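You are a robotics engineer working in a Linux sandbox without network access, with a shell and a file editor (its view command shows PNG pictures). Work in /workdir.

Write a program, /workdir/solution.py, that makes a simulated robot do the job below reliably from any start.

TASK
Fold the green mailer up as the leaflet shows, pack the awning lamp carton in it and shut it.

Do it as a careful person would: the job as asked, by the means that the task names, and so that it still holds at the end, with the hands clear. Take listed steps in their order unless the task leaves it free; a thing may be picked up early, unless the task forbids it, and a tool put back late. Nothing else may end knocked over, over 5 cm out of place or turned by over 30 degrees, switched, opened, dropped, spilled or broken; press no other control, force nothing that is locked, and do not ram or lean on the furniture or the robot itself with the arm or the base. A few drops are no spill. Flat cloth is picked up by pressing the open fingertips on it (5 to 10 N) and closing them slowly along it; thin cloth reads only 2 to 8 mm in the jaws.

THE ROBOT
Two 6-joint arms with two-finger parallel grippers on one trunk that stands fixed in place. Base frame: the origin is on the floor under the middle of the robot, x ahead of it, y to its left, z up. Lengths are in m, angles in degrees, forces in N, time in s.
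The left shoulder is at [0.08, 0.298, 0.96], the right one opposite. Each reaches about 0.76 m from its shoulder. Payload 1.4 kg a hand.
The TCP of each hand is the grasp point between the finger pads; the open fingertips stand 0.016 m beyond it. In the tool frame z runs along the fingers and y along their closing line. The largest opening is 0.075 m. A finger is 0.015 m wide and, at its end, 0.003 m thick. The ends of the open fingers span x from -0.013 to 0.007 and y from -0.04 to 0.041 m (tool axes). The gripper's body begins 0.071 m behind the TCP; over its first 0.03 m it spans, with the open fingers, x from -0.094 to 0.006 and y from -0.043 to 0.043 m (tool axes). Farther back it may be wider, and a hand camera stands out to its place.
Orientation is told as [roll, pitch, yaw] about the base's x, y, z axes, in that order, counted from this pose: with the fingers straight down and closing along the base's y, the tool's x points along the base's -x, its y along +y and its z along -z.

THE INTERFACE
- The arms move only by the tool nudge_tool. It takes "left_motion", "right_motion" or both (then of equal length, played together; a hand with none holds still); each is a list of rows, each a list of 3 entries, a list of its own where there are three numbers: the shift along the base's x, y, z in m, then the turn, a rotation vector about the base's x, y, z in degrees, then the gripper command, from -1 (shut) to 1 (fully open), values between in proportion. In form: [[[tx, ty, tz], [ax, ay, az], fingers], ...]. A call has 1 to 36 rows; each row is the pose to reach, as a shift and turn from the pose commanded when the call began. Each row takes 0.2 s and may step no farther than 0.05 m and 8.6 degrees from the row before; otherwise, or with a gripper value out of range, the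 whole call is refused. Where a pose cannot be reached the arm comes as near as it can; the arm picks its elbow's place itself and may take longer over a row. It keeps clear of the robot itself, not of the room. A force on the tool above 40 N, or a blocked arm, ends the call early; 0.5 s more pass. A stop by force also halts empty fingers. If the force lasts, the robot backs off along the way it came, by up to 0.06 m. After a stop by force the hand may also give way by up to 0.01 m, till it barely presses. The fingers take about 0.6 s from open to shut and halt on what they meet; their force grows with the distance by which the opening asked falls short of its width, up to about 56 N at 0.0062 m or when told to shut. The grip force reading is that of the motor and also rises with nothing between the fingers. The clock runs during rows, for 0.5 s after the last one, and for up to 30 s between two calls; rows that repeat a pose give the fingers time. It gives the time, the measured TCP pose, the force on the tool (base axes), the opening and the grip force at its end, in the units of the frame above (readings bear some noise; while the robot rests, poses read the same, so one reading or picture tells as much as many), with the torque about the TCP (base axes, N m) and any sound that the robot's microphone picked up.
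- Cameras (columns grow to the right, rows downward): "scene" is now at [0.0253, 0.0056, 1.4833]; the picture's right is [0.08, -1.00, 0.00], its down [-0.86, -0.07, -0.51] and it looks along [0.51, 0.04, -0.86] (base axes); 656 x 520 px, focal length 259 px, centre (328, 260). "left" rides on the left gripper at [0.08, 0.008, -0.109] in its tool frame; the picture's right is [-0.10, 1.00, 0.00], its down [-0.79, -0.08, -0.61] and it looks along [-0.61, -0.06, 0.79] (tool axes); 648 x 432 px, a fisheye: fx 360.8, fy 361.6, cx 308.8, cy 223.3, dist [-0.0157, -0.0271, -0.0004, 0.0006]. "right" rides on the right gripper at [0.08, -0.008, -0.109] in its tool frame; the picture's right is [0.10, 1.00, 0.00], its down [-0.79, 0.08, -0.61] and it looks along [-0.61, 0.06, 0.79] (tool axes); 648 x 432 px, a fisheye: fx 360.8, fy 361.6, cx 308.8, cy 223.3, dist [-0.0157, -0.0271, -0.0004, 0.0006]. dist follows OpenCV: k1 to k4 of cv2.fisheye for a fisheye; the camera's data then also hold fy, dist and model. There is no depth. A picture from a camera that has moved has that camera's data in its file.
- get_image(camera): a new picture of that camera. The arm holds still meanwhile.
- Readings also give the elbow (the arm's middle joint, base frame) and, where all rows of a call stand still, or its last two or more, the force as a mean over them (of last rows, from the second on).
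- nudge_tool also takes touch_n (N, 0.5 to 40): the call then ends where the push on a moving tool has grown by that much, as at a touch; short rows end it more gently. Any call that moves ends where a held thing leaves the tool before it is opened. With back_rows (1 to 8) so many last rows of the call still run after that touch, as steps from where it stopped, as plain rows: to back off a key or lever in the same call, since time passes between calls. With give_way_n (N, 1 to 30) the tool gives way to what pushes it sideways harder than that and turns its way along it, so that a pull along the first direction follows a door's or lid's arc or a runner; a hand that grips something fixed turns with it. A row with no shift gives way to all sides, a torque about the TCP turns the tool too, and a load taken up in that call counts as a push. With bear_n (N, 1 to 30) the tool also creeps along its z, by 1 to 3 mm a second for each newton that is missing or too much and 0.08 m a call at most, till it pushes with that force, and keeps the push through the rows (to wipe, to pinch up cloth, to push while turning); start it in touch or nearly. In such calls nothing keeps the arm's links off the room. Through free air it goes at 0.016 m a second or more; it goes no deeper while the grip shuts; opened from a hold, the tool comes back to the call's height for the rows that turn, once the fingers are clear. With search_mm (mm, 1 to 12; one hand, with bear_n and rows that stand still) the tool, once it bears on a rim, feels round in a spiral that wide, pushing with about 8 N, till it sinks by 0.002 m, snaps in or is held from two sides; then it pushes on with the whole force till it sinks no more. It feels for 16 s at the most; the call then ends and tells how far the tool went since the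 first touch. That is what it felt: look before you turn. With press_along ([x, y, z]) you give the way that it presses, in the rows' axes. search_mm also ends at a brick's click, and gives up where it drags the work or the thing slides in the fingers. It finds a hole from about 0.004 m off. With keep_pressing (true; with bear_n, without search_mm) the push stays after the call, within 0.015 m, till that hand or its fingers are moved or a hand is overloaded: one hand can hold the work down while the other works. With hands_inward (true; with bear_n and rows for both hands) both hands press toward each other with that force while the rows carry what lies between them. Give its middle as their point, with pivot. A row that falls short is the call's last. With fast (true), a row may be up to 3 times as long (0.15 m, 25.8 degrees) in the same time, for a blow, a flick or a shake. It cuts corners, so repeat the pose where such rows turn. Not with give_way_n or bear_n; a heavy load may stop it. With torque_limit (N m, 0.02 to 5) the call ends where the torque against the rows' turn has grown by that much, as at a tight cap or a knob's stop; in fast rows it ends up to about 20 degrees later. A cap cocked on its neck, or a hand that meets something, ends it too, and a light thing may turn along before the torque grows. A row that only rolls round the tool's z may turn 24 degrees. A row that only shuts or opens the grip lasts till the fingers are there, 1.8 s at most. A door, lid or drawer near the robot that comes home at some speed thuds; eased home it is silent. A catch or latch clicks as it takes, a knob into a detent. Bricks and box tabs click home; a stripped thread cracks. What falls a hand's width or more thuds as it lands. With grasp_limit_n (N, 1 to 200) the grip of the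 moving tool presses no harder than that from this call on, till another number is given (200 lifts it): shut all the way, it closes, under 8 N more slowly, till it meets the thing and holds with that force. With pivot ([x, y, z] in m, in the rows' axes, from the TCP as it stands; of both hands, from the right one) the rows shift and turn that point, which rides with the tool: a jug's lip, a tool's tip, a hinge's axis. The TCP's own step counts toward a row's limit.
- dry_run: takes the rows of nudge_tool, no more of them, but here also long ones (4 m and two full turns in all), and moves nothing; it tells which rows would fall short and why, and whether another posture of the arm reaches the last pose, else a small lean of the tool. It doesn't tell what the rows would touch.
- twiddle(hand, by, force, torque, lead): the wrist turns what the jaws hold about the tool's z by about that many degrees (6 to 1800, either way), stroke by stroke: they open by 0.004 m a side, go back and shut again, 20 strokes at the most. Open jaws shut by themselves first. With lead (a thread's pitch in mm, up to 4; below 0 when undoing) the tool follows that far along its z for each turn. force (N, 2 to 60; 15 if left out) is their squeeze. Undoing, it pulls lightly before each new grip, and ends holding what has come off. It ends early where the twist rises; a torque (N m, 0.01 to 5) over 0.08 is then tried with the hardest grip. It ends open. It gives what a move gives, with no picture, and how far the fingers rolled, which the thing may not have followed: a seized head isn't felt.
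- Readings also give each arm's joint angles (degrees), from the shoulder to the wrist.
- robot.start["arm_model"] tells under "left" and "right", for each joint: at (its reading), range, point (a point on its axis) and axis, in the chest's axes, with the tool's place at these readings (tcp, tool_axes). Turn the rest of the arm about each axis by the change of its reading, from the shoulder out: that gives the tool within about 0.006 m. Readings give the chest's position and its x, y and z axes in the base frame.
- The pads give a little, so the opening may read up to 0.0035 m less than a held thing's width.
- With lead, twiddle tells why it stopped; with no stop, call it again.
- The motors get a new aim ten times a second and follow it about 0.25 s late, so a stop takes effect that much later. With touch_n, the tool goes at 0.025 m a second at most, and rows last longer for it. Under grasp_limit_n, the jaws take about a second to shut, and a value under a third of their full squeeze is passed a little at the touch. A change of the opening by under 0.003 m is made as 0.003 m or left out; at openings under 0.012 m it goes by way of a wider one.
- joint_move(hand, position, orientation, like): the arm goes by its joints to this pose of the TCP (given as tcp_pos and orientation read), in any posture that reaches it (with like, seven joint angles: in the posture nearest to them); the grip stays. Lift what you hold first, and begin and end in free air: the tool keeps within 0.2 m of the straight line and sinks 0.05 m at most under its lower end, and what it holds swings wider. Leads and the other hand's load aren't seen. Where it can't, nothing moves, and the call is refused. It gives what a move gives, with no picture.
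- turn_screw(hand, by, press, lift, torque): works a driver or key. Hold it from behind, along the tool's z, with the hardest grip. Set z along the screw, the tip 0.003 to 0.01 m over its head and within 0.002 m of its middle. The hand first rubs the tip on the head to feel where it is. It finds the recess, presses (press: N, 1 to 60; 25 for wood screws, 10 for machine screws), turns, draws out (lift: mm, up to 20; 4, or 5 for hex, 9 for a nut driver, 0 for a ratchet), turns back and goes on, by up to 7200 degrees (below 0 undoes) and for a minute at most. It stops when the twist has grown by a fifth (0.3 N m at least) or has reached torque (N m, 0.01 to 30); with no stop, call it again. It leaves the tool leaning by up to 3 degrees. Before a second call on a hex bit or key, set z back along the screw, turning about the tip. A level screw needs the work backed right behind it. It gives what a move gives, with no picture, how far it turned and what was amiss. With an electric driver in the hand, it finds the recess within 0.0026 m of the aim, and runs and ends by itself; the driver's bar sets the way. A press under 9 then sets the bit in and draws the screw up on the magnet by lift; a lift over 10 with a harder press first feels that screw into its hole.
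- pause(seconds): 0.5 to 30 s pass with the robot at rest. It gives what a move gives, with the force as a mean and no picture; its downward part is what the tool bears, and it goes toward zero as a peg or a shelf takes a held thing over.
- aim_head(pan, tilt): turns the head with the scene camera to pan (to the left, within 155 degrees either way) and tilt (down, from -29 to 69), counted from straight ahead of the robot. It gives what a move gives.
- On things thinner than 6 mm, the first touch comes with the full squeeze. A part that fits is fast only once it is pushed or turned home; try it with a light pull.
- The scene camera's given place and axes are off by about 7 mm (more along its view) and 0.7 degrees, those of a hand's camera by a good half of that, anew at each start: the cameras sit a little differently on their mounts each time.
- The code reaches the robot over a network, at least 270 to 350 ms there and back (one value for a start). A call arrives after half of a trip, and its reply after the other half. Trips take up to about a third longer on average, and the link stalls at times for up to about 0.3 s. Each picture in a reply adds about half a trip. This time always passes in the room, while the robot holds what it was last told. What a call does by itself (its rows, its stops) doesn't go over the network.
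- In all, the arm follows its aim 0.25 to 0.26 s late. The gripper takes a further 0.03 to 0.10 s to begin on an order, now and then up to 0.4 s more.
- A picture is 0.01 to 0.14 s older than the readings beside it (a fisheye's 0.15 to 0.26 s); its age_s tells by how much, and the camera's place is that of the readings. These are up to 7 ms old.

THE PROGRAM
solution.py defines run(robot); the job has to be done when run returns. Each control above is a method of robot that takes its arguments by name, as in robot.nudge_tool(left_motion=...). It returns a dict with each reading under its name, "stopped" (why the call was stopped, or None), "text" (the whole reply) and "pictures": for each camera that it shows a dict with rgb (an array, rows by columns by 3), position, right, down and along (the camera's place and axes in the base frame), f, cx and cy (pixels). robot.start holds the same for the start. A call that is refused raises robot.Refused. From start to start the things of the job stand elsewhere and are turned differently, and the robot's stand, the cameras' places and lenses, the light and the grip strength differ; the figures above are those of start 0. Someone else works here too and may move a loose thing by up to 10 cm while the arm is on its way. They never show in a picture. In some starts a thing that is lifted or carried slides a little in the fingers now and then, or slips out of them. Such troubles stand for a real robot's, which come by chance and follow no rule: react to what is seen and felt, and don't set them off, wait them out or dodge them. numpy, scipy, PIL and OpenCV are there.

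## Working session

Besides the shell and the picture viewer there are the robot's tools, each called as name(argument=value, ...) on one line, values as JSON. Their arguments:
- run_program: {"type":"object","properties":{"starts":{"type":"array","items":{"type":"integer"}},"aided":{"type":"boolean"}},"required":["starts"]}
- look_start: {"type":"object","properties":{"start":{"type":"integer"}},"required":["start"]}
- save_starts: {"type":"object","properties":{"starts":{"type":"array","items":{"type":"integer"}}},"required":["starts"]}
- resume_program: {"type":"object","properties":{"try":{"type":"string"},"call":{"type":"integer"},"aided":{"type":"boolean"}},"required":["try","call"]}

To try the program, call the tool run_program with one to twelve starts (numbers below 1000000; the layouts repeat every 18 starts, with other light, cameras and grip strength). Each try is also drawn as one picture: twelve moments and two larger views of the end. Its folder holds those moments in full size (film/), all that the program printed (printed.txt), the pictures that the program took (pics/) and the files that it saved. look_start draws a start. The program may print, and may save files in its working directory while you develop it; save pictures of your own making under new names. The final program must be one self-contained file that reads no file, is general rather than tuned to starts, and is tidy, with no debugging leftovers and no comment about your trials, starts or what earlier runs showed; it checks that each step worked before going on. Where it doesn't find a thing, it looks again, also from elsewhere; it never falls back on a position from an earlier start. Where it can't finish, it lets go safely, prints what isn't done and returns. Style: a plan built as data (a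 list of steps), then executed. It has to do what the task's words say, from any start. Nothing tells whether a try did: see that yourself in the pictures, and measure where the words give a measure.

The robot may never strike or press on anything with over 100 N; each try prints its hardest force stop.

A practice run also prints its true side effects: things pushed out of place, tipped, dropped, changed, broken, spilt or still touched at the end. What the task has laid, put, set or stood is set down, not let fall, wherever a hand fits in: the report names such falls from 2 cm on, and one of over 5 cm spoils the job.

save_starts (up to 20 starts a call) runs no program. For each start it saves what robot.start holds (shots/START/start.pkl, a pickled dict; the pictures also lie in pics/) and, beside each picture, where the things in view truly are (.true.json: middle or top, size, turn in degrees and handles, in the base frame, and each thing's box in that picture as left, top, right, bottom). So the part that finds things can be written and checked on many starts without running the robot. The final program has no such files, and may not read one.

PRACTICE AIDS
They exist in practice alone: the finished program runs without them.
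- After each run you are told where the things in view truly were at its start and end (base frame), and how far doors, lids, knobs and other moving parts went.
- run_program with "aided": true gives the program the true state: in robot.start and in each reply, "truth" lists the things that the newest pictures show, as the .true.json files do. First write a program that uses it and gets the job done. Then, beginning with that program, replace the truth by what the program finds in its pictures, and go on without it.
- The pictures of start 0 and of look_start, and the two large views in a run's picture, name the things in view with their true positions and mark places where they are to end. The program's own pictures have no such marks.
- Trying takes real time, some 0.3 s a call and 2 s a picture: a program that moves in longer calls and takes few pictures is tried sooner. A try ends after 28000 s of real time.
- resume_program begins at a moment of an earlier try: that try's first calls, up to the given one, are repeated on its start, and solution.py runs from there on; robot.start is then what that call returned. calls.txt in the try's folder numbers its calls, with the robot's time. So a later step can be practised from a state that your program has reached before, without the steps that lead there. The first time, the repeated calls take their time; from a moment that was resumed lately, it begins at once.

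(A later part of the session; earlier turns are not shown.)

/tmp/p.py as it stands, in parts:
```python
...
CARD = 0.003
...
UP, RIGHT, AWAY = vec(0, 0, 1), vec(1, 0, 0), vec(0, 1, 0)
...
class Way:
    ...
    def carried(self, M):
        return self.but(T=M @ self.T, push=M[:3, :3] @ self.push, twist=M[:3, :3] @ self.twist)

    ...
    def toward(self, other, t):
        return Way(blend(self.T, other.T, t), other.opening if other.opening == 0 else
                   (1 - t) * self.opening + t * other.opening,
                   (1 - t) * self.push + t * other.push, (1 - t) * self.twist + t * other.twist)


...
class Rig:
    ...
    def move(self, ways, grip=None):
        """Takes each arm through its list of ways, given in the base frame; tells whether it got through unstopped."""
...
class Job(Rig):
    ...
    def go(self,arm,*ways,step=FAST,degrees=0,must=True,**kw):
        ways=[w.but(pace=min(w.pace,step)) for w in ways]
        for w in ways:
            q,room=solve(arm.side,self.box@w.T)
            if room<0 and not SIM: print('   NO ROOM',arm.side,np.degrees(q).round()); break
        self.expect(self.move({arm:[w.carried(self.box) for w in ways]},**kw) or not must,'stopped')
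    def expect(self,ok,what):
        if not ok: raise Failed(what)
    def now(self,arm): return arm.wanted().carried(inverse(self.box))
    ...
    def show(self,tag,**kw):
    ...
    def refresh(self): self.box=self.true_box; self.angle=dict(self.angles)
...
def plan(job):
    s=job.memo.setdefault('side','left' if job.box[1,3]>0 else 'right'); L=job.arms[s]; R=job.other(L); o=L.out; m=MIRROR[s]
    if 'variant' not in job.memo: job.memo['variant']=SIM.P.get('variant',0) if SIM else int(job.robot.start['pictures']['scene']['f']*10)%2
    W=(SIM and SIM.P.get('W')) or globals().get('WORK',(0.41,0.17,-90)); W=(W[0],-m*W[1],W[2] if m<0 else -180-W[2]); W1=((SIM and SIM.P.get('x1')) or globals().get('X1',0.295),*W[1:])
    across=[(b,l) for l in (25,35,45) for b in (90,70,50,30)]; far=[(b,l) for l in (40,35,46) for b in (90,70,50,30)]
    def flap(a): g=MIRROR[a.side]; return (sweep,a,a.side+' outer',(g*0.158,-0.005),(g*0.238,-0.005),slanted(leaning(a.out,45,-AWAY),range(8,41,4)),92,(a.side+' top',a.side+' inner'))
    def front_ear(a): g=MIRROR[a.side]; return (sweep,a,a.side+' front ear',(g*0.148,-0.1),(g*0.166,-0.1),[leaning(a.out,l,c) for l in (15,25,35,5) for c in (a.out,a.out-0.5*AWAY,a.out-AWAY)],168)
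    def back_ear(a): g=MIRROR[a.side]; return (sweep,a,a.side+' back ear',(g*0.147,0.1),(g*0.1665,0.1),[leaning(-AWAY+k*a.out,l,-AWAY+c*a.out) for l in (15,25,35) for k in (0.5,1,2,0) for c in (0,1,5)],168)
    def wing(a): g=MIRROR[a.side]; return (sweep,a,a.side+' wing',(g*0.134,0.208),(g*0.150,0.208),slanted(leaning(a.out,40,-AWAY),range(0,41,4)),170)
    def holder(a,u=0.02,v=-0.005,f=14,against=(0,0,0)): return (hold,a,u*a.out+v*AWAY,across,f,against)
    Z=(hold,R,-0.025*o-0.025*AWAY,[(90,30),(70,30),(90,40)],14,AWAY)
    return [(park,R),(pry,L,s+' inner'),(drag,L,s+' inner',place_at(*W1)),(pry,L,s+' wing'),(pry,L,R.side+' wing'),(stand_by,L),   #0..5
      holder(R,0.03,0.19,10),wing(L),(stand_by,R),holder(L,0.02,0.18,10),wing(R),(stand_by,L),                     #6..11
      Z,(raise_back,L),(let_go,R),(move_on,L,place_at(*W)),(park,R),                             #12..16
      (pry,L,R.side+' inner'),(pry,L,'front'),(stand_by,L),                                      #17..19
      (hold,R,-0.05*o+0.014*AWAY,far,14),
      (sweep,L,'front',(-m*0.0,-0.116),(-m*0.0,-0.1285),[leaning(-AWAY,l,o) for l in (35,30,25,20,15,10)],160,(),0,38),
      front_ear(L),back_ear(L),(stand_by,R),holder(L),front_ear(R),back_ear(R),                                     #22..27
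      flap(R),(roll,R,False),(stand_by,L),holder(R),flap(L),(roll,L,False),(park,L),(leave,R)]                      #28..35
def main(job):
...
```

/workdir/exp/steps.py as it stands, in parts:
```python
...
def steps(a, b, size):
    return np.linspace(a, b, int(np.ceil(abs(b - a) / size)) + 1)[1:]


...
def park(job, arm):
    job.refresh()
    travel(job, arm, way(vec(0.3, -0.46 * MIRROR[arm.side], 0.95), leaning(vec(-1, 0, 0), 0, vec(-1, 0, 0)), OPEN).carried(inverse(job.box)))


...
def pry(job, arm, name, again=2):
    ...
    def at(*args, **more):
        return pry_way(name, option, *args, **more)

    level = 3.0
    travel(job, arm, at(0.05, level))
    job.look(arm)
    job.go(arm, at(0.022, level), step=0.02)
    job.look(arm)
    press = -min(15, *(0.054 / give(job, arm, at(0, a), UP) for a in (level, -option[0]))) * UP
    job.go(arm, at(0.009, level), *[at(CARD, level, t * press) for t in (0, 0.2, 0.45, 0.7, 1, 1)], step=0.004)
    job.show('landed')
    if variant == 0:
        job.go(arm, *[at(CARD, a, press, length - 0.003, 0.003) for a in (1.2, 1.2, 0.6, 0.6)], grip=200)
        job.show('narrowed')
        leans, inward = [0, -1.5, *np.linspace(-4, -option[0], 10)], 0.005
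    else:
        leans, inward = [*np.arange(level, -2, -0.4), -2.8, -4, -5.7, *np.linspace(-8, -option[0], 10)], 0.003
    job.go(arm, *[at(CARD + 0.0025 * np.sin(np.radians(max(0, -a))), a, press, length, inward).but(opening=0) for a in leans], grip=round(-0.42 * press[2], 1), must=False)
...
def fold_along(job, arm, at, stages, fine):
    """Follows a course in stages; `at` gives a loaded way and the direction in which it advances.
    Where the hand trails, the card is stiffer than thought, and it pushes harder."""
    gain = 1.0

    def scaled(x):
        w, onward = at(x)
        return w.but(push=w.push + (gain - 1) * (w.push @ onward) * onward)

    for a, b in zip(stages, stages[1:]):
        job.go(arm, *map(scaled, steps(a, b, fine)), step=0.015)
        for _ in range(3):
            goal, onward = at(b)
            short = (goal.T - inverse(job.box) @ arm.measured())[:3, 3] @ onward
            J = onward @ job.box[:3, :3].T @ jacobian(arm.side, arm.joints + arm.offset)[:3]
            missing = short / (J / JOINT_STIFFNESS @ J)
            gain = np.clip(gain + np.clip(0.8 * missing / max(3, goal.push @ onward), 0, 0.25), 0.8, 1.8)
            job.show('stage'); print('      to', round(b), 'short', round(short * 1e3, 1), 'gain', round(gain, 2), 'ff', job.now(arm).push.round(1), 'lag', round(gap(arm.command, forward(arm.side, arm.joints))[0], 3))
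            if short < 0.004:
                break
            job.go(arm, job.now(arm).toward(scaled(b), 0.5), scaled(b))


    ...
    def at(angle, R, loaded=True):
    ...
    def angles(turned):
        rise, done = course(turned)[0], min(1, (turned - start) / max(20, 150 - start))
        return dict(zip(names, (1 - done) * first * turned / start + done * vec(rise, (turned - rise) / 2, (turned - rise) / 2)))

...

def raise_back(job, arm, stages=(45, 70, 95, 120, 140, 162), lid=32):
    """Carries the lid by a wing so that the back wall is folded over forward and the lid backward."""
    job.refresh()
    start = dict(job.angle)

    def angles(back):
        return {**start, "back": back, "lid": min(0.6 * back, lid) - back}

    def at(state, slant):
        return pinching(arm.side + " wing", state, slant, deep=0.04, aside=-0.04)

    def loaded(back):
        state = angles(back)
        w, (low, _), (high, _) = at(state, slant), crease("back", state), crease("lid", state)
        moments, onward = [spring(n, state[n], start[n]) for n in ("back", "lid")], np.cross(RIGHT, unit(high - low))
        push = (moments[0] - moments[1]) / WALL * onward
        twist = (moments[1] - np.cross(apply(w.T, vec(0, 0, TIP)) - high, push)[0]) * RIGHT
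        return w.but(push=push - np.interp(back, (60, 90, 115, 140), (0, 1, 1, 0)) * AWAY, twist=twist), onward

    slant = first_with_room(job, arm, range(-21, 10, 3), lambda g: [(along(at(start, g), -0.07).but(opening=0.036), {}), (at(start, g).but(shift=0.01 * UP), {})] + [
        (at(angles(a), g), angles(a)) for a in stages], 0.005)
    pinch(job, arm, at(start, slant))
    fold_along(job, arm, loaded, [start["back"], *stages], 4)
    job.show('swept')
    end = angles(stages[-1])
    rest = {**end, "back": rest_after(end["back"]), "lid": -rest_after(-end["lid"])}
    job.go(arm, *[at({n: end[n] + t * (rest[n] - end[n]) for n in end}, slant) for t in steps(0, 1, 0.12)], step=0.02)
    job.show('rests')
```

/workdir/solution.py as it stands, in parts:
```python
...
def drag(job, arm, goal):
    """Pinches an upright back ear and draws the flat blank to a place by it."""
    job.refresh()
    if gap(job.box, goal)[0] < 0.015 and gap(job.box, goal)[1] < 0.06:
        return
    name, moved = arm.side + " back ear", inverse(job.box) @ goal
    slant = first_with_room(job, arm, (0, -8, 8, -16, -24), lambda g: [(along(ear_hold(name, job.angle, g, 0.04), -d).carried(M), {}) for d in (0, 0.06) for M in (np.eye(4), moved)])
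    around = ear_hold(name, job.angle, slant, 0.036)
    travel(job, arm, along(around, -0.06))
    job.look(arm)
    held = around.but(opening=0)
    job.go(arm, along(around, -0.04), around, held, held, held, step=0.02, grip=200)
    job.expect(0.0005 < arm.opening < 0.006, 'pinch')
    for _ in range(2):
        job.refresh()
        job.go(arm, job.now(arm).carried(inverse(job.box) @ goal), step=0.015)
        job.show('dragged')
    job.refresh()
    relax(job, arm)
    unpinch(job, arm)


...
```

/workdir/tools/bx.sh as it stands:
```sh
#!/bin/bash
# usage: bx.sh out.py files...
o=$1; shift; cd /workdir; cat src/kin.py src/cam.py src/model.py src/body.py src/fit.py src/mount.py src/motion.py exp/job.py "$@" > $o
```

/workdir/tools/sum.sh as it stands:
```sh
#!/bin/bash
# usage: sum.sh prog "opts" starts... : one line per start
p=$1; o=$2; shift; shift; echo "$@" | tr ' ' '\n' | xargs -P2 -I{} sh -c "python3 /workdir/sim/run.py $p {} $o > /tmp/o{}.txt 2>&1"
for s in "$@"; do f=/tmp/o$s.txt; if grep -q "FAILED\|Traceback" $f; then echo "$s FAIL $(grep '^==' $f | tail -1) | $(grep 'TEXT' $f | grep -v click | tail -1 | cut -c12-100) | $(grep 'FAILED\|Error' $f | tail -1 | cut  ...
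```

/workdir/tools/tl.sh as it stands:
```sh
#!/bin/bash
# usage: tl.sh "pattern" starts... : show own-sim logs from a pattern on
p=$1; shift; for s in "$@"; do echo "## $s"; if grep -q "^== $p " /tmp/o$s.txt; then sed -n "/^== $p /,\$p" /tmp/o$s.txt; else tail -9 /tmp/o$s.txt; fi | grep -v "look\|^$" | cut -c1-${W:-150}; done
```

```bash
cd /workdir && python3 - <<'E'
p='/workdir/exp/steps.py'; t=open(p).read()
t=t.replace('''        job.go(arm, *map(scaled, steps(a, b, fine)), step=0.015)
        for _ in range(3):''','''        if not job.go(arm, *map(scaled, steps(a, b, fine)), step=0.015, must=False):
            job.show('cut short')
            return
        for _ in range(3):''').replace("            job.go(arm, job.now(arm).toward(scaled(b), 0.5), scaled(b))\n","            if not job.go(arm, job.now(arm).toward(scaled(b), 0.5), scaled(b), must=False):\n                return\n")
t=t.replace("stages=(45, 70, 95, 120, 140, 162)","stages=(45, 70, 95, 120, 135, 148, 160)")
t=t.replace('''    end = angles(stages[-1])
    rest =''','''    job.refresh()
    end = dict(job.angle)
    rest =''')
open(p,'w').write(t)
p='/workdir/exp/job.py'; t=open(p).read()
t=t.replace("        self.expect(self.move({arm:[w.carried(self.box) for w in ways]},**kw) or not must,'stopped')","        ok=self.move({arm:[w.carried(self.box) for w in ways]},**kw); self.expect(ok or not must,'stopped'); return ok")
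open(p,'w').write(t)
E
tools/bx.sh /tmp/p.py exp/steps.py exp/m5.py; tools/sum.sh /tmp/p.py "film=0 x1=0.325" 7 13; tools/tl.sh 1 13 | grep -v "stage\|  to \|landed\|narrowed\|press\|holds\|TEXT"
```

```text
7 FAIL == 18 pry left front |  stopped in row 7 (left): 38 N, lag 0.033 L4|table:38 carton|table:1 floor|table:0 L oute | [102] FAILED stopped 224s @409,167,-89 l[-35,-127,3]w75 
13 FAIL == 29 roll right  |  right hand out of reach, approached as far as the arm can: rows 21 (the arm would meet t | [169] FAILED stopped 386s @413,182,-96 l[-17,-7,5]w0 r[100,-8,55]w58 RO=70 RT=22 RI=19
## 13
== 1 pry left left inner
[8] tilted 14s @306,186,-85 l[-202,-1,23]w58 LI=42
[9] pried 17s @306,183,-85 l[-208,3,77]w75 LI=21
== 2 drag left left inner
   option 1 of 27 0.018
[14] pinched 27s @307,183,-84 l[-195,2,25]w1 LT=15 LI=36
[15] dragged 29s @324,175,-90 l[-194,3,24]w2 
[16] let go 30s @325,169,-90 l[-232,2,61]w50 LT=2 LI=21
== 3 pry left left wing
   option 2 of 22 0.028
[23] tilted 44s @324,168,-90 l[-117,208,21]w51 LW=41
[24] pried 47s @321,165,-91 l[-126,210,78]w75 LW=15
== 4 pry left right wing
   option 4 of 22 0.025
[31] tilted 60s @320,166,-90 l[99,208,6]w0 
[32] pried 62s @318,168,-91 l[122,211,77]w75 
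   option 4 of 22 0.032
[38] tilted 76s @317,170,-91 l[117,207,22]w51 RW=39
[39] pried 78s @316,173,-90 l[123,210,77]w75 RW=16
== 5 stand_by left 
== 6 hold right 
   option 6 of 12 0.021
== 7 sweep left left wing
   option 2 of 11 0.034
[48] started 100s @316,173,-90 l[-137,207,20]w0 r[31,190,7]w0 LW=34
[52] swept 108s @314,172,-90 l[-61,208,13]w0 r[32,191,7]w0 
[53] left 111s @314,172,-90 l[-131,205,128]w0 r[31,191,7]w0 LW=92
== 8 stand_by right 
   option 1 of 6 0.061
== 9 hold left 
== 10 sweep right right wing
   option 2 of 11 0.024
[62] started 134s @315,172,-90 l[-18,179,6]w0 r[137,207,20]w0 RW=34
[66] swept 142s @311,174,-91 l[-19,182,6]w0 r[61,208,12]w0 
[67] left 144s @312,174,-91 l[-19,182,6]w0 r[130,207,130]w0 RW=92
== 11 stand_by left 
== 12 hold right 
== 13 raise_back left 
   option 5 of 11 0.007
[77] pinched 168s @314,175,-91 l[-96,167,15]w2 r[26,-25,6]w0 
[84] swept 183s @293,175,-84 l[-96,35,45]w2 r[23,-11,6]w0 
[85] rests 186s @295,176,-84 l[-96,100,85]w2 r[24,-11,6]w0 back=90 lid=-76 LBE=-42 RBE=-42
== 14 let_go right 
== 15 move_on left 
[87] dragged 190s @404,169,-90 l[-96,105,86]w2 r[19,-118,125]w0 back=86 lid=-72
[88] let go 192s @405,167,-90 l[-95,96,167]w30 r[18,-119,125]w0 lid=-75
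== 16 park right 
== 17 pry left right inner
   option 6 of 22 0.019
[95] tilted 211s @406,167,-91 l[200,-2,25]w58 back=83 RT=10 RI=31 RW=90
[96] pried 213s @408,171,-91 l[210,1,78]w75 RT=-3 RI=9
== 18 pry left front
[102] tilted 228s @405,172,-91 l[-35,-91,23]w60 front=41
[103] pried 231s @411,171,-91 l[-36,-100,77]w75 front=14
== 19 stand_by left 
== 20 hold right 
   option 1 of 12 0.023
== 21 sweep left front
   option 1 of 6 0.012
[112] started 255s @411,172,-91 l[-1,-119,21]w0 r[50,14,7]w0 front=30
[119] swept 265s @422,173,-93 l[0,-32,29]w0 r[50,7,7]w0 
[120] left 268s @423,173,-93 l[-6,-114,141]w0 r[50,7,7]w0 front=80 LFE=-1 RFE=-1
== 22 sweep left left front ear
[123] started 274s @423,173,-93 l[-150,-74,35]w0 r[50,7,7]w0 LFE=10
[127] swept 282s @423,173,-93 l[-65,-62,37]w0 r[50,7,7]w0 
[128] left 285s @423,173,-93 l[-139,-33,141]w0 r[50,7,7]w0 front=76 LFE=90
== 23 sweep left left back ear
   option 27 of 36 0.008
[131] started 294s @423,173,-93 l[-133,110,32]w0 r[50,7,7]w0 LBE=-23
[136] swept 303s @421,173,-93 l[-73,58,36]w0 r[49,8,7]w0 
[137] left 306s @421,173,-93 l[-134,14,129]w0 r[49,8,7]w0 LBE=94
== 24 stand_by right 
== 25 hold left 
== 26 sweep right right front ear
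   option 6 of 12 0.015
[146] started 331s @419,178,-92 l[-19,-6,5]w0 r[150,-73,35]w0 front=82 RFE=9
[150] swept 339s @416,181,-93 l[-19,-6,5]w0 r[69,-62,35]w0 
[151] left 342s @415,180,-94 l[-18,-6,5]w0 r[147,-27,138]w0 front=77 RFE=88
== 27 sweep right right back ear
   option 27 of 36 0.006
[154] started 351s @416,180,-94 l[-18,-6,5]w0 r[134,115,35]w0 RBE=-31
[159] swept 361s @418,182,-92 l[-18,-7,5]w0 r[68,57,45]w0 
[160] left 364s @419,183,-91 l[-17,-8,5]w0 r[139,4,130]w0 back=81 RBE=84
== 28 sweep right right outer
[163] started 371s @419,182,-92 l[-17,-8,5]w0 r[224,-3,43]w0 RO=11 RT=7 RI=18
[165] swept 375s @416,182,-93 l[-17,-8,5]w0 r[96,-2,72]w0 
[166] left 379s @415,182,-94 l[-17,-7,5]w0 r[231,3,157]w0 RFE=88 RBE=84 RO=18 RT=26 RI=22
== 29 roll right 
   option 0 of 8 -0.002
[169] FAILED stopped 386s @413,182,-96 l[-17,-7,5]w0 r[100,-8,55]w58 RO=70 RT=22 RI=19
sim 387 real 43 {'k': 1.23, 'mu_f': 0.6, 'mu_c': 0.48, 'sett': 0.59}
```

```bash
cd /workdir && python3 - <<'E'
p='/workdir/exp/m5.py'; t=open(p).read()
t=t.replace("(stand_by,R),holder(L),front_ear(R)","(stand_by,R),(hold,L,0.045*o-0.005*AWAY,far,16),front_ear(R)").replace("(stand_by,L),holder(R),flap(L)","(stand_by,L),(hold,R,-0.045*o-0.005*AWAY,far,14),flap(L)")
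open(p,'w').write(t)
p='/workdir/exp/steps.py'; t=open(p).read()
t=t.replace("job.go(arm, at(0.009, level), *[at(CARD, level, t * press) for t in (0, 0.2, 0.45, 0.7, 1, 1)], step=0.004)","""for _ in range(2):
        if job.go(arm, at(0.009, level), *[at(CARD, level, t * press) for t in (0, 0.2, 0.45, 0.7, 1, 1)], step=0.0035, must=False):
            break""")
open(p,'w').write(t)
E
tools/bx.sh /tmp/p.py exp/steps.py exp/m5.py; tools/sum.sh /tmp/p.py "film=0 x1=0.325" 7 13;  tools/tl.sh 28 13 7 | grep -v "stage\|  to \|landed\|narrowed\|press\|holds"; cp /tmp/p.py solution.py; echo "PICS=('scene',); X1=0.325" >> solution.py
```

```text
7 FAIL == 29 roll right  |  stopped in row 7 (left): 38 N, lag 0.033 L4|table:38 carton|table:1 floor|table:0 L oute | [169] FAILED roll 392s @397,175,-102 l[-42,7,6]w0 r[88,-8,43]w58 
13 FAIL == 31 hold right  |  right hand out of reach, approached as far as the arm can: rows 6 (right: out of reach [ | [179] FAILED stopped 407s @334,351,-57 tilt(29, 53) l[-36,115,153]w75 r[132,-4,58]w4 front=80 lid=-96 LO=-3 LW
## 13
== 28 sweep right right outer
[163] started 370s @416,181,-91 l[-43,-7,6]w0 r[224,-2,43]w0 RO=11 RT=7 RI=18
[165] swept 375s @411,180,-94 l[-43,-7,6]w0 r[102,4,57]w0 
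[166] left 378s @411,179,-94 l[-43,-7,6]w0 r[230,8,157]w0 RT=22 RI=19
== 29 roll right 
   option 2 of 8 0.013
[169] over 386s @406,180,-98 l[-43,-6,6]w0 r[94,-6,51]w58 RO=74
[170] half 389s @401,180,-101 l[-43,-6,6]w0 r[97,1,40]w43 RBE=88 RO=83 RT=19
[171] squeezed 392s @402,180,-102 l[-43,-3,6]w0 r[107,4,50]w6 RFE=93 RBE=93 RO=91 RT=3 RI=-1
[173] let go 396s @405,181,-102 l[-42,-4,6]w0 r[99,-6,108]w30 RFE=87 RBE=84 RO=64 RT=29 RI=26
== 30 stand_by left 
== 31 hold right 
   option 7 of 12 0.004
   travel spare 0.0 [np.float64(-0.004), np.float64(0.019)]
   TEXT 179 right hand out of reach, approached as far as the arm can: rows 6 (right: out of reach [ 64.  84. -75. -46.   7.   7.])
[179] FAILED stopped 407s @334,351,-57 tilt(29, 53) l[-36,115,153]w75 r[132,-4,58]w4 front=80 lid=-96 LO=-3 LW=123 RFE=84 RBE=81 RO=29 RT=56 RI=60
sim 407 real 49 {'k': 1.23, 'mu_f': 0.6, 'mu_c': 0.48, 'sett': 0.59}
## 7
== 28 sweep right right outer
[161] started 371s @417,172,-93 l[-44,-8,6]w0 r[220,-2,42]w0 RO=9 RT=6 RI=24
[163] swept 375s @413,172,-96 l[-44,-8,6]w0 r[94,0,75]w0 
[164] left 379s @411,172,-97 l[-44,-7,6]w0 r[227,16,153]w0 RFE=84 RBE=82 RO=19 RT=28 RI=25
== 29 roll right 
   option 2 of 8 0.013
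[167] over 387s @405,172,-100 l[-44,-2,6]w0 r[99,-11,56]w62 back=68 lid=-60 RFE=88 RBE=124 RO=66 RI=84
[168] half 389s @394,176,-102 l[-42,8,6]w0 r[88,-7,48]w60 front=80 back=58 RBE=147 RO=81 RT=20 RI=98
[169] squeezed 392s @397,175,-102 l[-42,7,6]w0 r[88,-8,43]w58 RBE=151 RO=84 RI=104
[169] FAILED roll 392s @397,175,-102 l[-42,7,6]w0 r[88,-8,43]w58 
sim 392 real 47 {'k': 1.11, 'mu_f': 0.61, 'mu_c': 0.48, 'sett': 0.58}
```

run_program(starts=[7,25,13,31,9], aided=true)

```text
start 7: the program ran to its end; ended at 276 s after 144 calls; force stops 0; side effects: none; picture: runs/023_start7/film.png
truly, at the start (base frame, m): green mailer middle [0.347, 0.2, 0.741], turned -88.0 degrees; awning lamp carton middle [0.774, -0.127, 0.756], turned -43.0 degrees; green mailer inside top [0.351, 0.2, 0.743], turned -88.0 degrees; green mailer front wall middle [0.249, 0.196, 0.741], turned to 0.0 degrees (shut 90.0, open 0.0); green mailer right inner wall middle [0.356, -0.009, 0.741], turned to 0.0 degrees (shut 90.0, open 0.0); green mailer right front ear middle [0.256, 0.061, 0.741], turned to -0.0 degrees (shut 90.0, open 0.0); green mailer right wall top middle [0.355, 0.025, 0.741], turned to 0.0 degrees (shut 90.0, open 0.0); green mailer left outer wall middle [0.341, 0.34, 0.741], turned to 0.0 degrees (shut 90.0, open 0.0); green mailer left front ear middle [0.245, 0.33, 0.741], turned to -0.0 degrees (shut 90.0, open 0.0); green mailer back wall middle [0.445, 0.204, 0.741], turned to -0.0 degrees (shut 90.0, open 0.0); green mailer right outer wall middle [0.353, 0.06, 0.741], turned to 0.0 degrees (shut 90.0, open 0.0); green mailer left wall top middle [0.34, 0.375, 0.741], turned to 0.0 degrees (shut 90.0, open 0.0); green mailer left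 back ear middle [0.438, 0.339, 0.741], turned to 0.0 degrees (shut 90.0, open 0.0); green mailer left inner wall middle [0.338, 0.409, 0.741], turned to 0.0 degrees (shut 90.0, open 0.0); green mailer right back ear middle [0.449, 0.069, 0.741], turned to 0.0 degrees (shut 90.0, open 0.0); green mailer lid middle [0.541, 0.208, 0.741], turned to -0.0 degrees (shut 90.0, open 0.0)
truly, at the end (base frame, m): green mailer middle [0.385, 0.168, 0.742], turned -89.0 degrees; awning lamp carton middle [0.774, -0.127, 0.756], turned -43.0 degrees; green mailer inside top [0.389, 0.168, 0.743], turned -89.0 degrees; green mailer front wall middle [0.287, 0.167, 0.742], turned to 0.0 degrees (shut 90.0, open 0.0); green mailer left front ear middle [0.286, 0.302, 0.742], turned to 0.0 degrees (shut 90.0, open 0.0); green mailer left outer wall middle [0.383, 0.308, 0.742], turned to 0.0 degrees (shut 90.0, open 0.0); green mailer left wall top middle [0.383, 0.343, 0.742], turned to 0.6 degrees (shut 90.0, open 0.0); green mailer right front ear middle [0.29, 0.032, 0.742], turned to 0.7 degrees (shut 90.0, open 0.0); green mailer back wall middle [0.48, 0.17, 0.756], turned to 27.2 degrees (shut 90.0, open 0.0); green mailer left inner wall middle [0.382, 0.376, 0.75], turned to 14.7 degrees (shut 90.0, open 0.0); green mailer right outer wall middle [0.387, 0.028, 0.742], turned to 0.0 degrees (shut 90.0, open 0.0); green mailer left back ear middle [0.477, 0.304, 0.755], turned to 0.1 degrees (shut 90.0, open 0.0); green mailer right wall top middle [0.388, -0.007, 0.742], turned to -0.2 degrees (shut 90.0, open 0.0); green mailer right back ear middle [0.481, 0.035, 0.755], turned to 0.1 degrees (shut 90.0, open 0.0); green mailer right inner wall middle [0.388, -0.04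, 0.748], turned to 12.5 degrees (shut 90.0, open 0.0); green mailer left lid wing middle [0.566, 0.265, 0.809], turned to 96.0 degrees (shut 90.0, open 0.0)
truly, parts that move: green mailer front wall turns from 90 (shut) to 0 (open) degrees: 0 at the start, 0 to 5.6 on the way, 0 at the end; green mailer right inner wall turns from 90 (shut) to 0 (open) degrees: 0 at the start, 0 to 36.1 on the way, 12.5 at the end; green mailer right front ear turns from 90 (shut) to 0 (open) degrees: -0 at the start, -0 to 1.4 on the way, 0.7 at the end; green mailer right wall top turns from 90 (shut) to 0 (open) degrees: 0 at the start, -0.3 to 4.6 on the way, -0.2 at the end; green mailer left outer wall turns from 90 (shut) to 0 (open) degrees: 0 at the start, 0 to 0.5 on the way, 0 at the end; green mailer left front ear turns from 90 (shut) to 0 (open) degrees: -0 at the start, -0 to 0.1 on the way, 0 at the end; green mailer back wall turns from 90 (shut) to 0 (open) degrees: -0 at the start, -0.1 to 72.7 on the way, 27.2 at the end; green mailer right outer wall turns from 90 (shut) to 0 (open) degrees: 0 at the start, 0 to 1.2 on the way, 0 at the end

start 25: the program ran to its end; ended at 269 s after 142 calls; force stops 0; side effects: none; picture: runs/023_start25/film.png
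truly, at the start (base frame, m): green mailer middle [0.347, 0.2, 0.741], turned -88.0 degrees; awning lamp carton middle [0.774, -0.127, 0.756], turned -43.0 degrees; green mailer inside top [0.351, 0.2, 0.743], turned -88.0 degrees; green mailer front wall middle [0.249, 0.196, 0.741], turned to 0.0 degrees (shut 90.0, open 0.0); green mailer left outer wall middle [0.341, 0.34, 0.741], turned to 0.0 degrees (shut 90.0, open 0.0); green mailer left front ear middle [0.245, 0.33, 0.741], turned to -0.0 degrees (shut 90.0, open 0.0); green mailer back wall middle [0.445, 0.204, 0.741], turned to -0.0 degrees (shut 90.0, open 0.0); green mailer left wall top middle [0.34, 0.375, 0.741], turned to 0.0 degrees (shut 90.0, open 0.0); green mailer left back ear middle [0.438, 0.339, 0.741], turned to 0.0 degrees (shut 90.0, open 0.0); green mailer left inner wall middle [0.338, 0.409, 0.741], turned to 0.0 degrees (shut 90.0, open 0.0); green mailer right outer wall middle [0.353, 0.06, 0.741], turned to 0.0 degrees (shut 90.0, open 0.0); green mailer right front ear middle [0.256, 0.061, 0.741], turned to -0.0 degrees (shut 90.0, open 0.0); green mailer right back ear middle [0.449, 0.069, 0.741], turned to 0.0 degrees (shut 90.0, open 0.0); green mailer right wall top middle [0.355, 0.025, 0.741], turned to 0.0 degrees (shut 90.0, open 0.0); green mailer lid middle [0.541, 0.208, 0.741], turned to -0.0 degrees (shut 90.0, open 0.0); green mailer left lid wing middle [0.538, 0.329, 0.741], turned to 0.0 degrees (shut 90.0, open 0.0)
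truly, at the end (base frame, m): green mailer middle [0.393, 0.17, 0.742], turned -89.0 degrees; awning lamp carton middle [0.774, -0.127, 0.756], turned -43.0 degrees; green mailer inside top [0.397, 0.17, 0.743], turned -89.0 degrees; green mailer front wall middle [0.296, 0.169, 0.742], turned to -0.0 degrees (shut 90.0, open 0.0); green mailer left front ear middle [0.295, 0.304, 0.742], turned to 0.5 degrees (shut 90.0, open 0.0); green mailer left outer wall middle [0.392, 0.31, 0.742], turned to 0.0 degrees (shut 90.0, open 0.0); green mailer left wall top middle [0.391, 0.345, 0.742], turned to 0.7 degrees (shut 90.0, open 0.0); green mailer right front ear middle [0.298, 0.034, 0.742], turned to 0.8 degrees (shut 90.0, open 0.0); green mailer left inner wall middle [0.391, 0.378, 0.75], turned to 14.5 degrees (shut 90.0, open 0.0); green mailer back wall middle [0.49, 0.172, 0.753], turned to 20.6 degrees (shut 90.0, open 0.0); green mailer right outer wall middle [0.395, 0.03, 0.742], turned to 0.0 degrees (shut 90.0, open 0.0); green mailer left back ear middle [0.487, 0.306, 0.752], turned to 0.4 degrees (shut 90.0, open 0.0); green mailer right wall top middle [0.396, -0.004, 0.742], turned to -0.1 degrees (shut 90.0, open 0.0); green mailer right back ear middle [0.49, 0.037, 0.752], turned to 0.2 degrees (shut 90.0, open 0.0); green mailer right inner wall middle [0.396, -0.038, 0.748], turned to 11.6 degrees (shut 90.0, open 0.0); green mailer left lid wing middle [0.576, 0.267, 0.803], turned to 95.1 degrees (shut 90.0, open 0.0)
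truly, parts that move: green mailer front wall turns from 90 (shut) to 0 (open) degrees: 0 at the start, 0 to 2.4 on the way, -0 at the end; green mailer left outer wall turns from 90 (shut) to 0 (open) degrees: 0 at the start, 0 to 0.6 on the way, 0 at the end; green mailer left front ear turns from 90 (shut) to 0 (open) degrees: -0 at the start, -0 to 0.5 on the way, 0.5 at the end; green mailer back wall turns from 90 (shut) to 0 (open) degrees: -0 at the start, -0.1 to 53 on the way, 20.6 at the end; green mailer left wall top turns from 90 (shut) to 0 (open) degrees: 0 at the start, -0.4 to 8.9 on the way, 0.7 at the end; green mailer left back ear turns from 90 (shut) to 0 (open) degrees: 0 at the start, 0 to 0.5 on the way, 0.4 at the end; green mailer left inner wall turns from 90 (shut) to 0 (open) degrees: 0 at the start, 0 to 36.2 on the way, 14.5 at the end; green mailer right outer wall turns from 90 (shut) to 0 (open) degrees: 0 at the start, 0 to 1.7 on the way, 0 at the end

start 13: the program ran to its end; ended at 12 s after 8 calls; force stops 1, the hardest at 40 N; side effects: spare mailer left roll is still touched; spare mailer left inner is still touched; picture: runs/023_start13/film.png
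truly, at the start (base frame, m): green mailer middle [0.307, 0.184, 0.741], turned -85.0 degrees; awning lamp carton middle [0.704, -0.133, 0.756], turned 59.0 degrees; green mailer inside top [0.311, 0.184, 0.743], turned -85.0 degrees; green mailer front wall middle [0.21, 0.175, 0.741], turned to 0.0 degrees (shut 90.0, open 0.0); green mailer back wall middle [0.405, 0.192, 0.741], turned to -0.0 degrees (shut 90.0, open 0.0); green mailer right outer wall middle [0.319, 0.044, 0.741], turned to 0.0 degrees (shut 90.0, open 0.0); green mailer left outer wall middle [0.295, 0.323, 0.741], turned to 0.0 degrees (shut 90.0, open 0.0); green mailer right front ear middle [0.223, 0.041, 0.741], turned to -0.0 degrees (shut 90.0, open 0.0); green mailer left front ear middle [0.199, 0.31, 0.741], turned to -0.0 degrees (shut 90.0, open 0.0); green mailer right wall top middle [0.322, 0.01, 0.741], turned to 0.0 degrees (shut 90.0, open 0.0); green mailer left wall top middle [0.292, 0.358, 0.741], turned to 0.0 degrees (shut 90.0, open 0.0); green mailer right back ear middle [0.415, 0.058, 0.741], turned to 0.0 degrees (shut 90.0, open 0.0); green mailer left back ear middle [0.392, 0.326, 0.741], turned to 0.0 degrees (shut 90.0, open 0.0); green mailer right inner wall middle [0.325, -0.025, 0.741], turned to 0.0 degrees (shut 90.0, open 0.0); green mailer left inner wall middle [0.289, 0.392, 0.741], turned to 0.0 degrees (shut 90.0, open 0.0); green mailer lid middle [0.501, 0.201, 0.741], turned to -0.0 degrees (shut 90.0, open 0.0)
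truly, at the end (base frame, m): green mailer middle [0.308, 0.181, 0.742], turned -85.0 degrees; awning lamp carton middle [0.704, -0.133, 0.756], turned 59.0 degrees; green mailer inside top [0.312, 0.181, 0.743], turned -85.0 degrees; green mailer left inner wall middle [0.29, 0.389, 0.742], turned to 0.5 degrees (shut 90.0, open 0.0); green mailer left wall top middle [0.292, 0.355, 0.741], turned to -0.2 degrees (shut 90.0, open 0.0); green mailer left outer wall middle [0.296, 0.32, 0.742], turned to 0.0 degrees (shut 90.0, open 0.0); green mailer left front ear middle [0.2, 0.307, 0.742], turned to 0.0 degrees (shut 90.0, open 0.0); green mailer left back ear middle [0.392, 0.324, 0.742], turned to 0.0 degrees (shut 90.0, open 0.0); green mailer left lid wing middle [0.493, 0.318, 0.742], turned to 0.0 degrees (shut 90.0, open 0.0); green mailer front wall middle [0.21, 0.173, 0.742], turned to 0.0 degrees (shut 90.0, open 0.0); green mailer back wall middle [0.405, 0.19, 0.742], turned to -0.0 degrees (shut 90.0, open 0.0); green mailer lid middle [0.501, 0.198, 0.741], turned to 0.0 degrees (shut 90.0, open 0.0); green mailer right outer wall middle [0.32, 0.042, 0.742], turned to 0.0 degrees (shut 90.0, open 0.0); green mailer right front ear middle [0.223, 0.038, 0.742], turned to 0.0 degrees (shut 90.0, open 0.0); green mailer tuck flap middle [0.594, 0.206, 0.742], turned to -0.0 degrees (shut 90.0, open 0.0); green mailer right back ear middle [0.416, 0.055, 0.742], turned to 0.1 degrees (shut 90.0, open 0.0)
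truly, parts that move: green mailer front wall turns from 90 (shut) to 0 (open) degrees: 0 at the start, 0 to 0 on the way, 0 at the end; green mailer back wall turns from 90 (shut) to 0 (open) degrees: -0 at the start, -0 to -0 on the way, -0 at the end; green mailer right outer wall turns from 90 (shut) to 0 (open) degrees: 0 at the start, 0 to 0 on the way, 0 at the end; green mailer left outer wall turns from 90 (shut) to 0 (open) degrees: 0 at the start, -0.1 to 0 on the way, 0 at the end; green mailer right front ear turns from 90 (shut) to 0 (open) degrees: -0 at the start, -0 to -0 on the way, 0 at the end; green mailer left front ear turns from 90 (shut) to 0 (open) degrees: -0 at the start, -0 to -0 on the way, 0 at the end; green mailer right wall top turns from 90 (shut) to 0 (open) degrees: 0 at the start, 0 to 0 on the way, 0 at the end; green mailer left wall top turns from 90 (shut) to 0 (open) degrees: 0 at the start, -0.2 to 0 on the way, -0.2 at the end

start 31: the program ran to its end; ended at 236 s after 126 calls; force stops 1, the hardest at 40 N; side effects: spare mailer front is still touched; picture: runs/023_start31/film.png
truly, at the start (base frame, m): green mailer middle [0.307, 0.184, 0.741], turned -85.0 degrees; awning lamp carton middle [0.704, -0.133, 0.756], turned 59.0 degrees; green mailer inside top [0.311, 0.184, 0.743], turned -85.0 degrees; green mailer left back ear middle [0.392, 0.326, 0.741], turned to 0.0 degrees (shut 90.0, open 0.0); green mailer left outer wall middle [0.295, 0.323, 0.741], turned to 0.0 degrees (shut 90.0, open 0.0); green mailer left wall top middle [0.292, 0.358, 0.741], turned to 0.0 degrees (shut 90.0, open 0.0); green mailer back wall middle [0.405, 0.192, 0.741], turned to -0.0 degrees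 (shut 90.0, open 0.0); green mailer left inner wall middle [0.289, 0.392, 0.741], turned to 0.0 degrees (shut 90.0, open 0.0); green mailer left lid wing middle [0.492, 0.321, 0.741], turned to 0.0 degrees (shut 90.0, open 0.0); green mailer left front ear middle [0.199, 0.31, 0.741], turned to -0.0 degrees (shut 90.0, open 0.0); green mailer lid middle [0.501, 0.201, 0.741], turned to -0.0 degrees (shut 90.0, open 0.0); green mailer front wall middle [0.21, 0.175, 0.741], turned to 0.0 degrees (shut 90.0, open 0.0); green mailer right back ear middle [0.415, 0.058, 0.741], turned to 0.0 degrees (shut 90.0, open 0.0); green mailer right outer wall middle [0.319, 0.044, 0.741], turned to 0.0 degrees (shut 90.0, open 0.0); green mailer tuck flap middle [0.593, 0.209, 0.741], turned to -0.0 degrees (shut 90.0, open 0.0); green mailer right lid wing middle [0.513, 0.081, 0.741], turned to 0.0 degrees (shut 90.0, open 0.0)
truly, at the end (base frame, m): green mailer middle [0.412, 0.171, 0.742], turned -89.0 degrees; awning lamp carton middle [0.704, -0.133, 0.756], turned 59.0 degrees; green mailer inside top [0.416, 0.171, 0.743], turned -89.0 degrees; green mailer front wall middle [0.314, 0.17, 0.741], turned to 0.0 degrees (shut 90.0, open 0.0); green mailer left front ear middle [0.314, 0.305, 0.742], turned to 0.2 degrees (shut 90.0, open 0.0); green mailer left outer wall middle [0.41, 0.311, 0.742], turned to 0.0 degrees (shut 90.0, open 0.0); green mailer right front ear middle [0.316, 0.035, 0.742], turned to 0.8 degrees (shut 90.0, open 0.0); green mailer left wall top middle [0.41, 0.346, 0.742], turned to 0.7 degrees (shut 90.0, open 0.0); green mailer left inner wall middle [0.409, 0.379, 0.75], turned to 14.2 degrees (shut 90.0, open 0.0); green mailer back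 wall middle [0.507, 0.172, 0.755], turned to 24.7 degrees (shut 90.0, open 0.0); green mailer right outer wall middle [0.413, 0.031, 0.742], turned to 0.1 degrees (shut 90.0, open 0.0); green mailer left back ear middle [0.504, 0.307, 0.754], turned to 0.4 degrees (shut 90.0, open 0.0); green mailer right wall top middle [0.413, -0.004, 0.742], turned to -0.9 degrees (shut 90.0, open 0.0); green mailer right back ear middle [0.507, 0.037, 0.754], turned to 0.1 degrees (shut 90.0, open 0.0); green mailer right inner wall middle [0.414, -0.037, 0.748], turned to 12.9 degrees (shut 90.0, open 0.0); green mailer lid middle [0.597, 0.173, 0.787], turned to -7.1 degrees (shut 90.0, open 0.0)
truly, parts that move: green mailer left back ear turns from 90 (shut) to 0 (open) degrees: 0 at the start, 0 to 0.4 on the way, 0.4 at the end; green mailer left outer wall turns from 90 (shut) to 0 (open) degrees: 0 at the start, 0 to 0.5 on the way, 0 at the end; green mailer left wall top turns from 90 (shut) to 0 (open) degrees: 0 at the start, -0.3 to 10.5 on the way, 0.7 at the end; green mailer back wall turns from 90 (shut) to 0 (open) degrees: -0 at the start, -0.1 to 55.7 on the way, 24.7 at the end; green mailer left inner wall turns from 90 (shut) to 0 (open) degrees: 0 at the start, -0.2 to 35 on the way, 14.2 at the end; green mailer left lid wing turns from 90 (shut) to 0 (open) degrees: 0 at the start, 0 to 172 on the way, 95.3 at the end; green mailer left front ear turns from 90 (shut) to 0 (open) degrees: -0 at the start, -0 to 0.2 on the way, 0.2 at the end; green mailer lid turns from 90 (shut) to 0 (open) degrees: -0 at the start, -22 to 0.1 on the way, -7.1 at the end

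start 9: the program ran to its end; ended at 48 s after 29 calls; force stops 1, the hardest at 43 N; side effects: none; picture: runs/023_start9/film.png
truly, at the start (base frame, m): green mailer middle [0.292, 0.256, 0.741], turned -86.0 degrees; awning lamp carton middle [0.645, -0.24, 0.756], turned -47.0 degrees; green mailer inside top [0.296, 0.256, 0.743], turned -86.0 degrees; green mailer left outer wall middle [0.282, 0.396, 0.741], turned to 0.0 degrees (shut 90.0, open 0.0); green mailer left back ear middle [0.379, 0.397, 0.741], turned to 0.0 degrees (shut 90.0, open 0.0); green mailer left wall top middle [0.28, 0.431, 0.741], turned to 0.0 degrees (shut 90.0, open 0.0); green mailer back wall middle [0.39, 0.263, 0.741], turned to -0.0 degrees (shut 90.0, open 0.0); green mailer left inner wall middle [0.278, 0.465, 0.741], turned to 0.0 degrees (shut 90.0, open 0.0); green mailer left front ear middle [0.186, 0.384, 0.741], turned to -0.0 degrees (shut 90.0, open 0.0); green mailer front wall middle [0.194, 0.25, 0.741], turned to 0.0 degrees (shut 90.0, open 0.0); green mailer left lid wing middle [0.479, 0.389, 0.741], turned to 0.0 degrees (shut 90.0, open 0.0); green mailer lid middle [0.486, 0.269, 0.741], turned to -0.0 degrees (shut 90.0, open 0.0); green mailer right outer wall middle [0.301, 0.116, 0.741], turned to 0.0 degrees (shut 90.0, open 0.0); green mailer right back ear middle [0.397, 0.128, 0.741], turned to 0.0 degrees (shut 90.0, open 0.0); green mailer right front ear middle [0.204, 0.115, 0.741], turned to -0.0 degrees (shut 90.0, open 0.0); green mailer right wall top middle [0.303, 0.082, 0.741], turned to 0.0 degrees (shut 90.0, open 0.0)
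truly, at the end (base frame, m): green mailer middle [0.289, 0.263, 0.742], turned -85.0 degrees; awning lamp carton middle [0.645, -0.24, 0.756], turned -47.0 degrees; green mailer inside top [0.293, 0.263, 0.743], turned -85.0 degrees; green mailer left inner wall middle [0.271, 0.471, 0.745], turned to 7.0 degrees (shut 90.0, open 0.0); green mailer left wall top middle [0.274, 0.437, 0.742], turned to -0.4 degrees (shut 90.0, open 0.0); green mailer left outer wall middle [0.277, 0.402, 0.742], turned to 0.0 degrees (shut 90.0, open 0.0); green mailer left front ear middle [0.181, 0.389, 0.742], turned to 0.0 degrees (shut 90.0, open 0.0); green mailer left back ear middle [0.374, 0.405, 0.742], turned to 0.0 degrees (shut 90.0, open 0.0); green mailer front wall middle [0.191, 0.254, 0.742], turned to 0.0 degrees (shut 90.0, open 0.0); green mailer left lid wing middle [0.474, 0.399, 0.742], turned to 0.0 degrees (shut 90.0, open 0.0); green mailer back wall middle [0.386, 0.271, 0.742], turned to -0.0 degrees (shut 90.0, open 0.0); green mailer lid middle [0.482, 0.279, 0.742], turned to 0.0 degrees (shut 90.0, open 0.0); green mailer right outer wall middle [0.3, 0.123, 0.742], turned to 0.2 degrees (shut 90.0, open 0.0); green mailer right front ear middle [0.203, 0.12, 0.742], turned to 0.2 degrees (shut 90.0, open 0.0); green mailer right back ear middle [0.396, 0.136, 0.742], turned to 0.2 degrees (shut 90.0, open 0.0); green mailer tuck flap middle [0.575, 0.286, 0.742], turned to -0.0 degrees (shut 90.0, open 0.0)
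truly, parts that move: green mailer left outer wall turns from 90 (shut) to 0 (open) degrees: 0 at the start, -0.5 to 0.2 on the way, 0 at the end; green mailer left back ear turns from 90 (shut) to 0 (open) degrees: 0 at the start, 0 to 0 on the way, 0 at the end; green mailer left wall top turns from 90 (shut) to 0 (open) degrees: 0 at the start, -3.7 to 5.1 on the way, -0.4 at the end; green mailer back wall turns from 90 (shut) to 0 (open) degrees: -0 at the start, -0 to -0 on the way, -0 at the end; green mailer left inner wall turns from 90 (shut) to 0 (open) degrees: 0 at the start, 0 to 29.4 on the way, 7 at the end; green mailer left front ear turns from 90 (shut) to 0 (open) degrees: -0 at the start, -0 to -0 on the way, 0 at the end; green mailer front wall turns from 90 (shut) to 0 (open) degrees: 0 at the start, 0 to 0 on the way, 0 at the end; green mailer left lid wing turns from 90 (shut) to 0 (open) degrees: 0 at the start, 0 to 0 on the way, 0 at the end
```

```bash
cd /workdir; grep -v "look\|^$" runs/023_start7/log.txt | cut -c1-170
```

```text
== 0 park right 
== 1 pry left left inner
[6] landed 12s @347,200,-88 l[-208,-2,0]w75 
[7] narrowed 14s @347,201,-88 l[-208,-1,2]w60 LI=3
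   press -15.0 (38, 0) 0
[8] tilted 17s @347,200,-88 l[-198,-3,20]w51 LT=4 LI=37
[10] pried 19s @347,200,-87 l[-212,1,75]w75 LT=-0 LI=14
== 2 drag left left inner
[15] pinched 30s @352,175,-86 l[-220,-2,36]w2 LT=7 LI=33
[17] dragged 32s @338,171,-88 l[-221,-2,35]w2 
[19] dragged 33s @323,170,-90 l[-221,-1,36]w2 
[21] let go 36s @322,167,-90 l[-264,-1,57]w50 LT=1 LI=15
== 3 pry left left wing
   option 2 of 22 0.028
[26] landed 46s @322,167,-90 l[-116,206,-1]w75 
[27] narrowed 47s @321,165,-90 l[-120,207,0]w52 LW=3
   press -12.6 (38, 8) 0
[28] tilted 51s @321,165,-90 l[-110,205,15]w47 LW=42
[30] pried 54s @321,165,-90 l[-127,209,72]w75 LW=16
== 4 pry left right wing
   option 4 of 22 0.025
[35] landed 63s @321,165,-90 l[120,208,5]w75 
[36] narrowed 65s @322,165,-91 l[119,212,6]w52 
   press -8.6 (38, 16) 0
[37] tilted 68s @322,165,-91 l[108,212,24]w51 RW=40
[39] pried 70s @321,166,-90 l[129,212,85]w75 RW=13
== 5 stand_by left 
== 6 hold right 
   option 6 of 12 0.019
[45] holds 84s @321,166,-90 l[-240,-43,152]w75 r[31,187,4]w0 
== 7 sweep left left wing
   option 2 of 11 0.034
[50] started 95s @321,166,-90 l[-146,204,10]w0 r[31,187,4]w0 LW=21
[51] stage 98s @321,166,-91 l[-123,204,28]w0 r[28,188,4]w0 LW=58
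      to 65 short 4.9 gain 1.25 ff [2.1 0.  1. ] lag 0.022
[52] stage 99s @321,166,-91 l[-121,204,27]w0 r[28,188,4]w0 
      to 65 short 4.0 gain 1.46 ff [2.6 0.  1.2] lag 0.024
[53] stage 100s @321,166,-91 l[-118,203,27]w0 r[28,188,4]w0 LW=61
      to 65 short 1.1 gain 1.52 ff [3.  0.  1.4] lag 0.024
[54] stage 102s @321,166,-91 l[-94,202,28]w0 r[28,188,4]w0 LW=115
      to 100 short -5.4 gain 1.52 ff [ 4.6  0.  -0.8] lag 0.024
[55] stage 104s @321,166,-91 l[-74,201,14]w0 r[28,188,4]w0 LW=165
      to 135 short -12.4 gain 1.52 ff [ 4.2  0.  -4.2] lag 0.014
[56] stage 106s @321,166,-91 l[-69,200,8]w0 r[28,188,4]w0 LW=172
      to 170 short -2.3 gain 1.52 ff [ 1.2  0.  -7. ] lag 0.039
[57] swept 106s @321,166,-91 l[-69,200,8]w0 r[28,188,4]w0 
[59] left 109s @321,166,-91 l[-137,199,119]w0 r[28,188,4]w0 LW=96
== 8 stand_by right 
   option 1 of 6 0.06
== 9 hold left 
[65] holds 125s @322,167,-91 l[-21,181,4]w0 r[245,-39,147]w75 
== 10 sweep right right wing
   option 2 of 11 0.028
[70] started 135s @322,167,-91 l[-21,181,4]w0 r[147,207,12]w0 RW=21
[71] stage 137s @322,167,-91 l[-21,181,4]w0 r[124,206,33]w0 RW=55
      to 65 short 7.5 gain 1.25 ff [-2.  -0.   0.9] lag 0.021
[72] stage 139s @322,167,-91 l[-21,181,4]w0 r[119,205,36]w0 RW=62
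      to 65 short 1.4 gain 1.31 ff [-2.5  0.   1.2] lag 0.019
[73] stage 140s @322,167,-91 l[-21,181,4]w0 r[83,207,49]w0 RW=109
      to 100 short -8.9 gain 1.31 ff [-3.9  0.  -0.7] lag 0.015
[74] stage 142s @322,167,-91 l[-21,181,4]w0 r[64,203,32]w0 RW=139
      to 135 short -4.7 gain 1.31 ff [-3.6 -0.  -3.6] lag 0.026
[75] stage 144s @322,167,-91 l[-21,181,4]w0 r[61,199,6]w0 RW=172
      to 170 short -5.2 gain 1.31 ff [-1.1 -0.  -6. ] lag 0.041
[76] swept 144s @322,167,-91 l[-21,181,4]w0 r[61,199,6]w0 
[78] left 148s @322,167,-91 l[-21,181,4]w0 r[131,202,119]w0 RW=94
== 11 stand_by left 
== 12 hold right 
[84] holds 164s @321,167,-90 l[-237,-36,149]w75 r[24,-30,3]w0 
== 13 raise_back left 
   option 5 of 11 0.007
[89] pinched 174s @322,167,-91 l[-104,157,13]w2 r[25,-30,3]w0 
[90] stage 177s @322,166,-91 tilt(4, 6) l[-102,144,70]w2 r[24,-31,5]w0 front=4 back=25
      to 45 short 7.8 gain 1.25 ff [-0.  -2.1  2.1] lag 0.019
[91] stage 178s @322,166,-91 tilt(4, 6) l[-102,144,70]w2 r[24,-31,5]w0 
      to 45 short 7.6 gain 1.5 ff [-0.  -2.6  2.6] lag 0.021
[92] stage 179s @322,166,-91 tilt(4, 6) l[-102,143,70]w2 r[24,-31,5]w0 
      to 45 short 7.3 gain 1.75 ff [ 0.  -3.2  3.2] lag 0.022
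[94] stage 183s @316,170,-88 tilt(6, 6) l[-101,128,88]w2 r[24,-30,6]w0 back=40 lid=-9
      to 70 short 5.2 gain 1.8 ff [ 0.  -7.2  2.5] lag 0.06
[95] stage 184s @316,170,-88 tilt(6, 6) l[-101,127,88]w2 r[24,-30,6]w0 
      to 70 short 3.8 gain 1.8 ff [ 0.  -7.4  2.6] lag 0.059
[96] stage 187s @301,170,-83 tilt(1, 2) l[-100,117,87]w2 r[24,-29,4]w0 front=1 back=58 lid=-22
      to 95 short -5.7 gain 1.8 ff [  0.  -11.   -0.9] lag 0.083
[97] stage 189s @300,168,-83 l[-103,98,88]w2 r[24,-29,3]w0 back=73 lid=-35
      to 120 short 0.1 gain 1.8 ff [ -0.  -11.1  -5.9] lag 0.11
   TEXT 98 stopped in row 4 (left hand): the arm was blocked; the commanded pose is now the measured one
[99] cut short 191s @298,169,-83 tilt(1, 2) l[-101,113,93]w2 r[23,-29,7]w0 back=62 lid=-20
[100] swept 191s @298,169,-83 tilt(1, 2) l[-101,113,93]w2 r[23,-29,7]w0 
[102] rests 195s @286,166,-86 l[-104,146,56]w2 r[22,-15,7]w0 back=30 lid=-7
== 14 let_go right 
== 15 move_on left 
[105] dragged 200s @409,170,-91 l[-105,144,58]w2 r[30,-135,127]w0 
[107] let go 203s @409,170,-91 l[-92,129,129]w30 r[29,-135,127]w0 lid=-13
== 16 park right 
== 17 pry left right inner
   option 1 of 22 0.026
[113] landed 217s @409,170,-91 l[209,-13,-3]w75 
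[114] narrowed 218s @409,169,-91 l[207,-11,-1]w60 
   press -10.2 (38, 4) 0
[115] tilted 222s @409,169,-91 l[198,-10,19]w57 RT=5 RI=36
[117] pried 224s @409,170,-91 l[217,-9,76]w75 RT=-0 RI=12
== 18 pry left front
[122] landed 234s @409,170,-91 l[-36,-112,-1]w75 
[123] narrowed 236s @405,171,-91 l[-36,-105,0]w60 
   press -15.0 (38, 0) 0
[124] tilted 240s @403,171,-91 l[-37,-83,0]w13 
[126] pried 242s @402,170,-90 l[-39,-105,71]w75 
[131] landed 250s @402,170,-90 l[-36,-111,-2]w75 
   press -15.0 (38, 0) 1
[132] tilted 256s @396,169,-90 l[-38,-77,-6]w0 
[134] pried 259s @394,169,-90 l[-38,-108,71]w75 back=28
[139] landed 267s @394,168,-90 l[-35,-111,-2]w75 
[140] narrowed 268s @389,169,-90 l[-36,-104,0]w59 
   press -15.0 (38, 0) 0
[141] tilted 272s @387,169,-89 l[-39,-80,-2]w9 
[143] pried 274s @385,168,-89 l[-40,-106,71]w75 
[144] FAILED pry 274s @385,168,-89 l[-40,-106,71]w75 
real 1011
```

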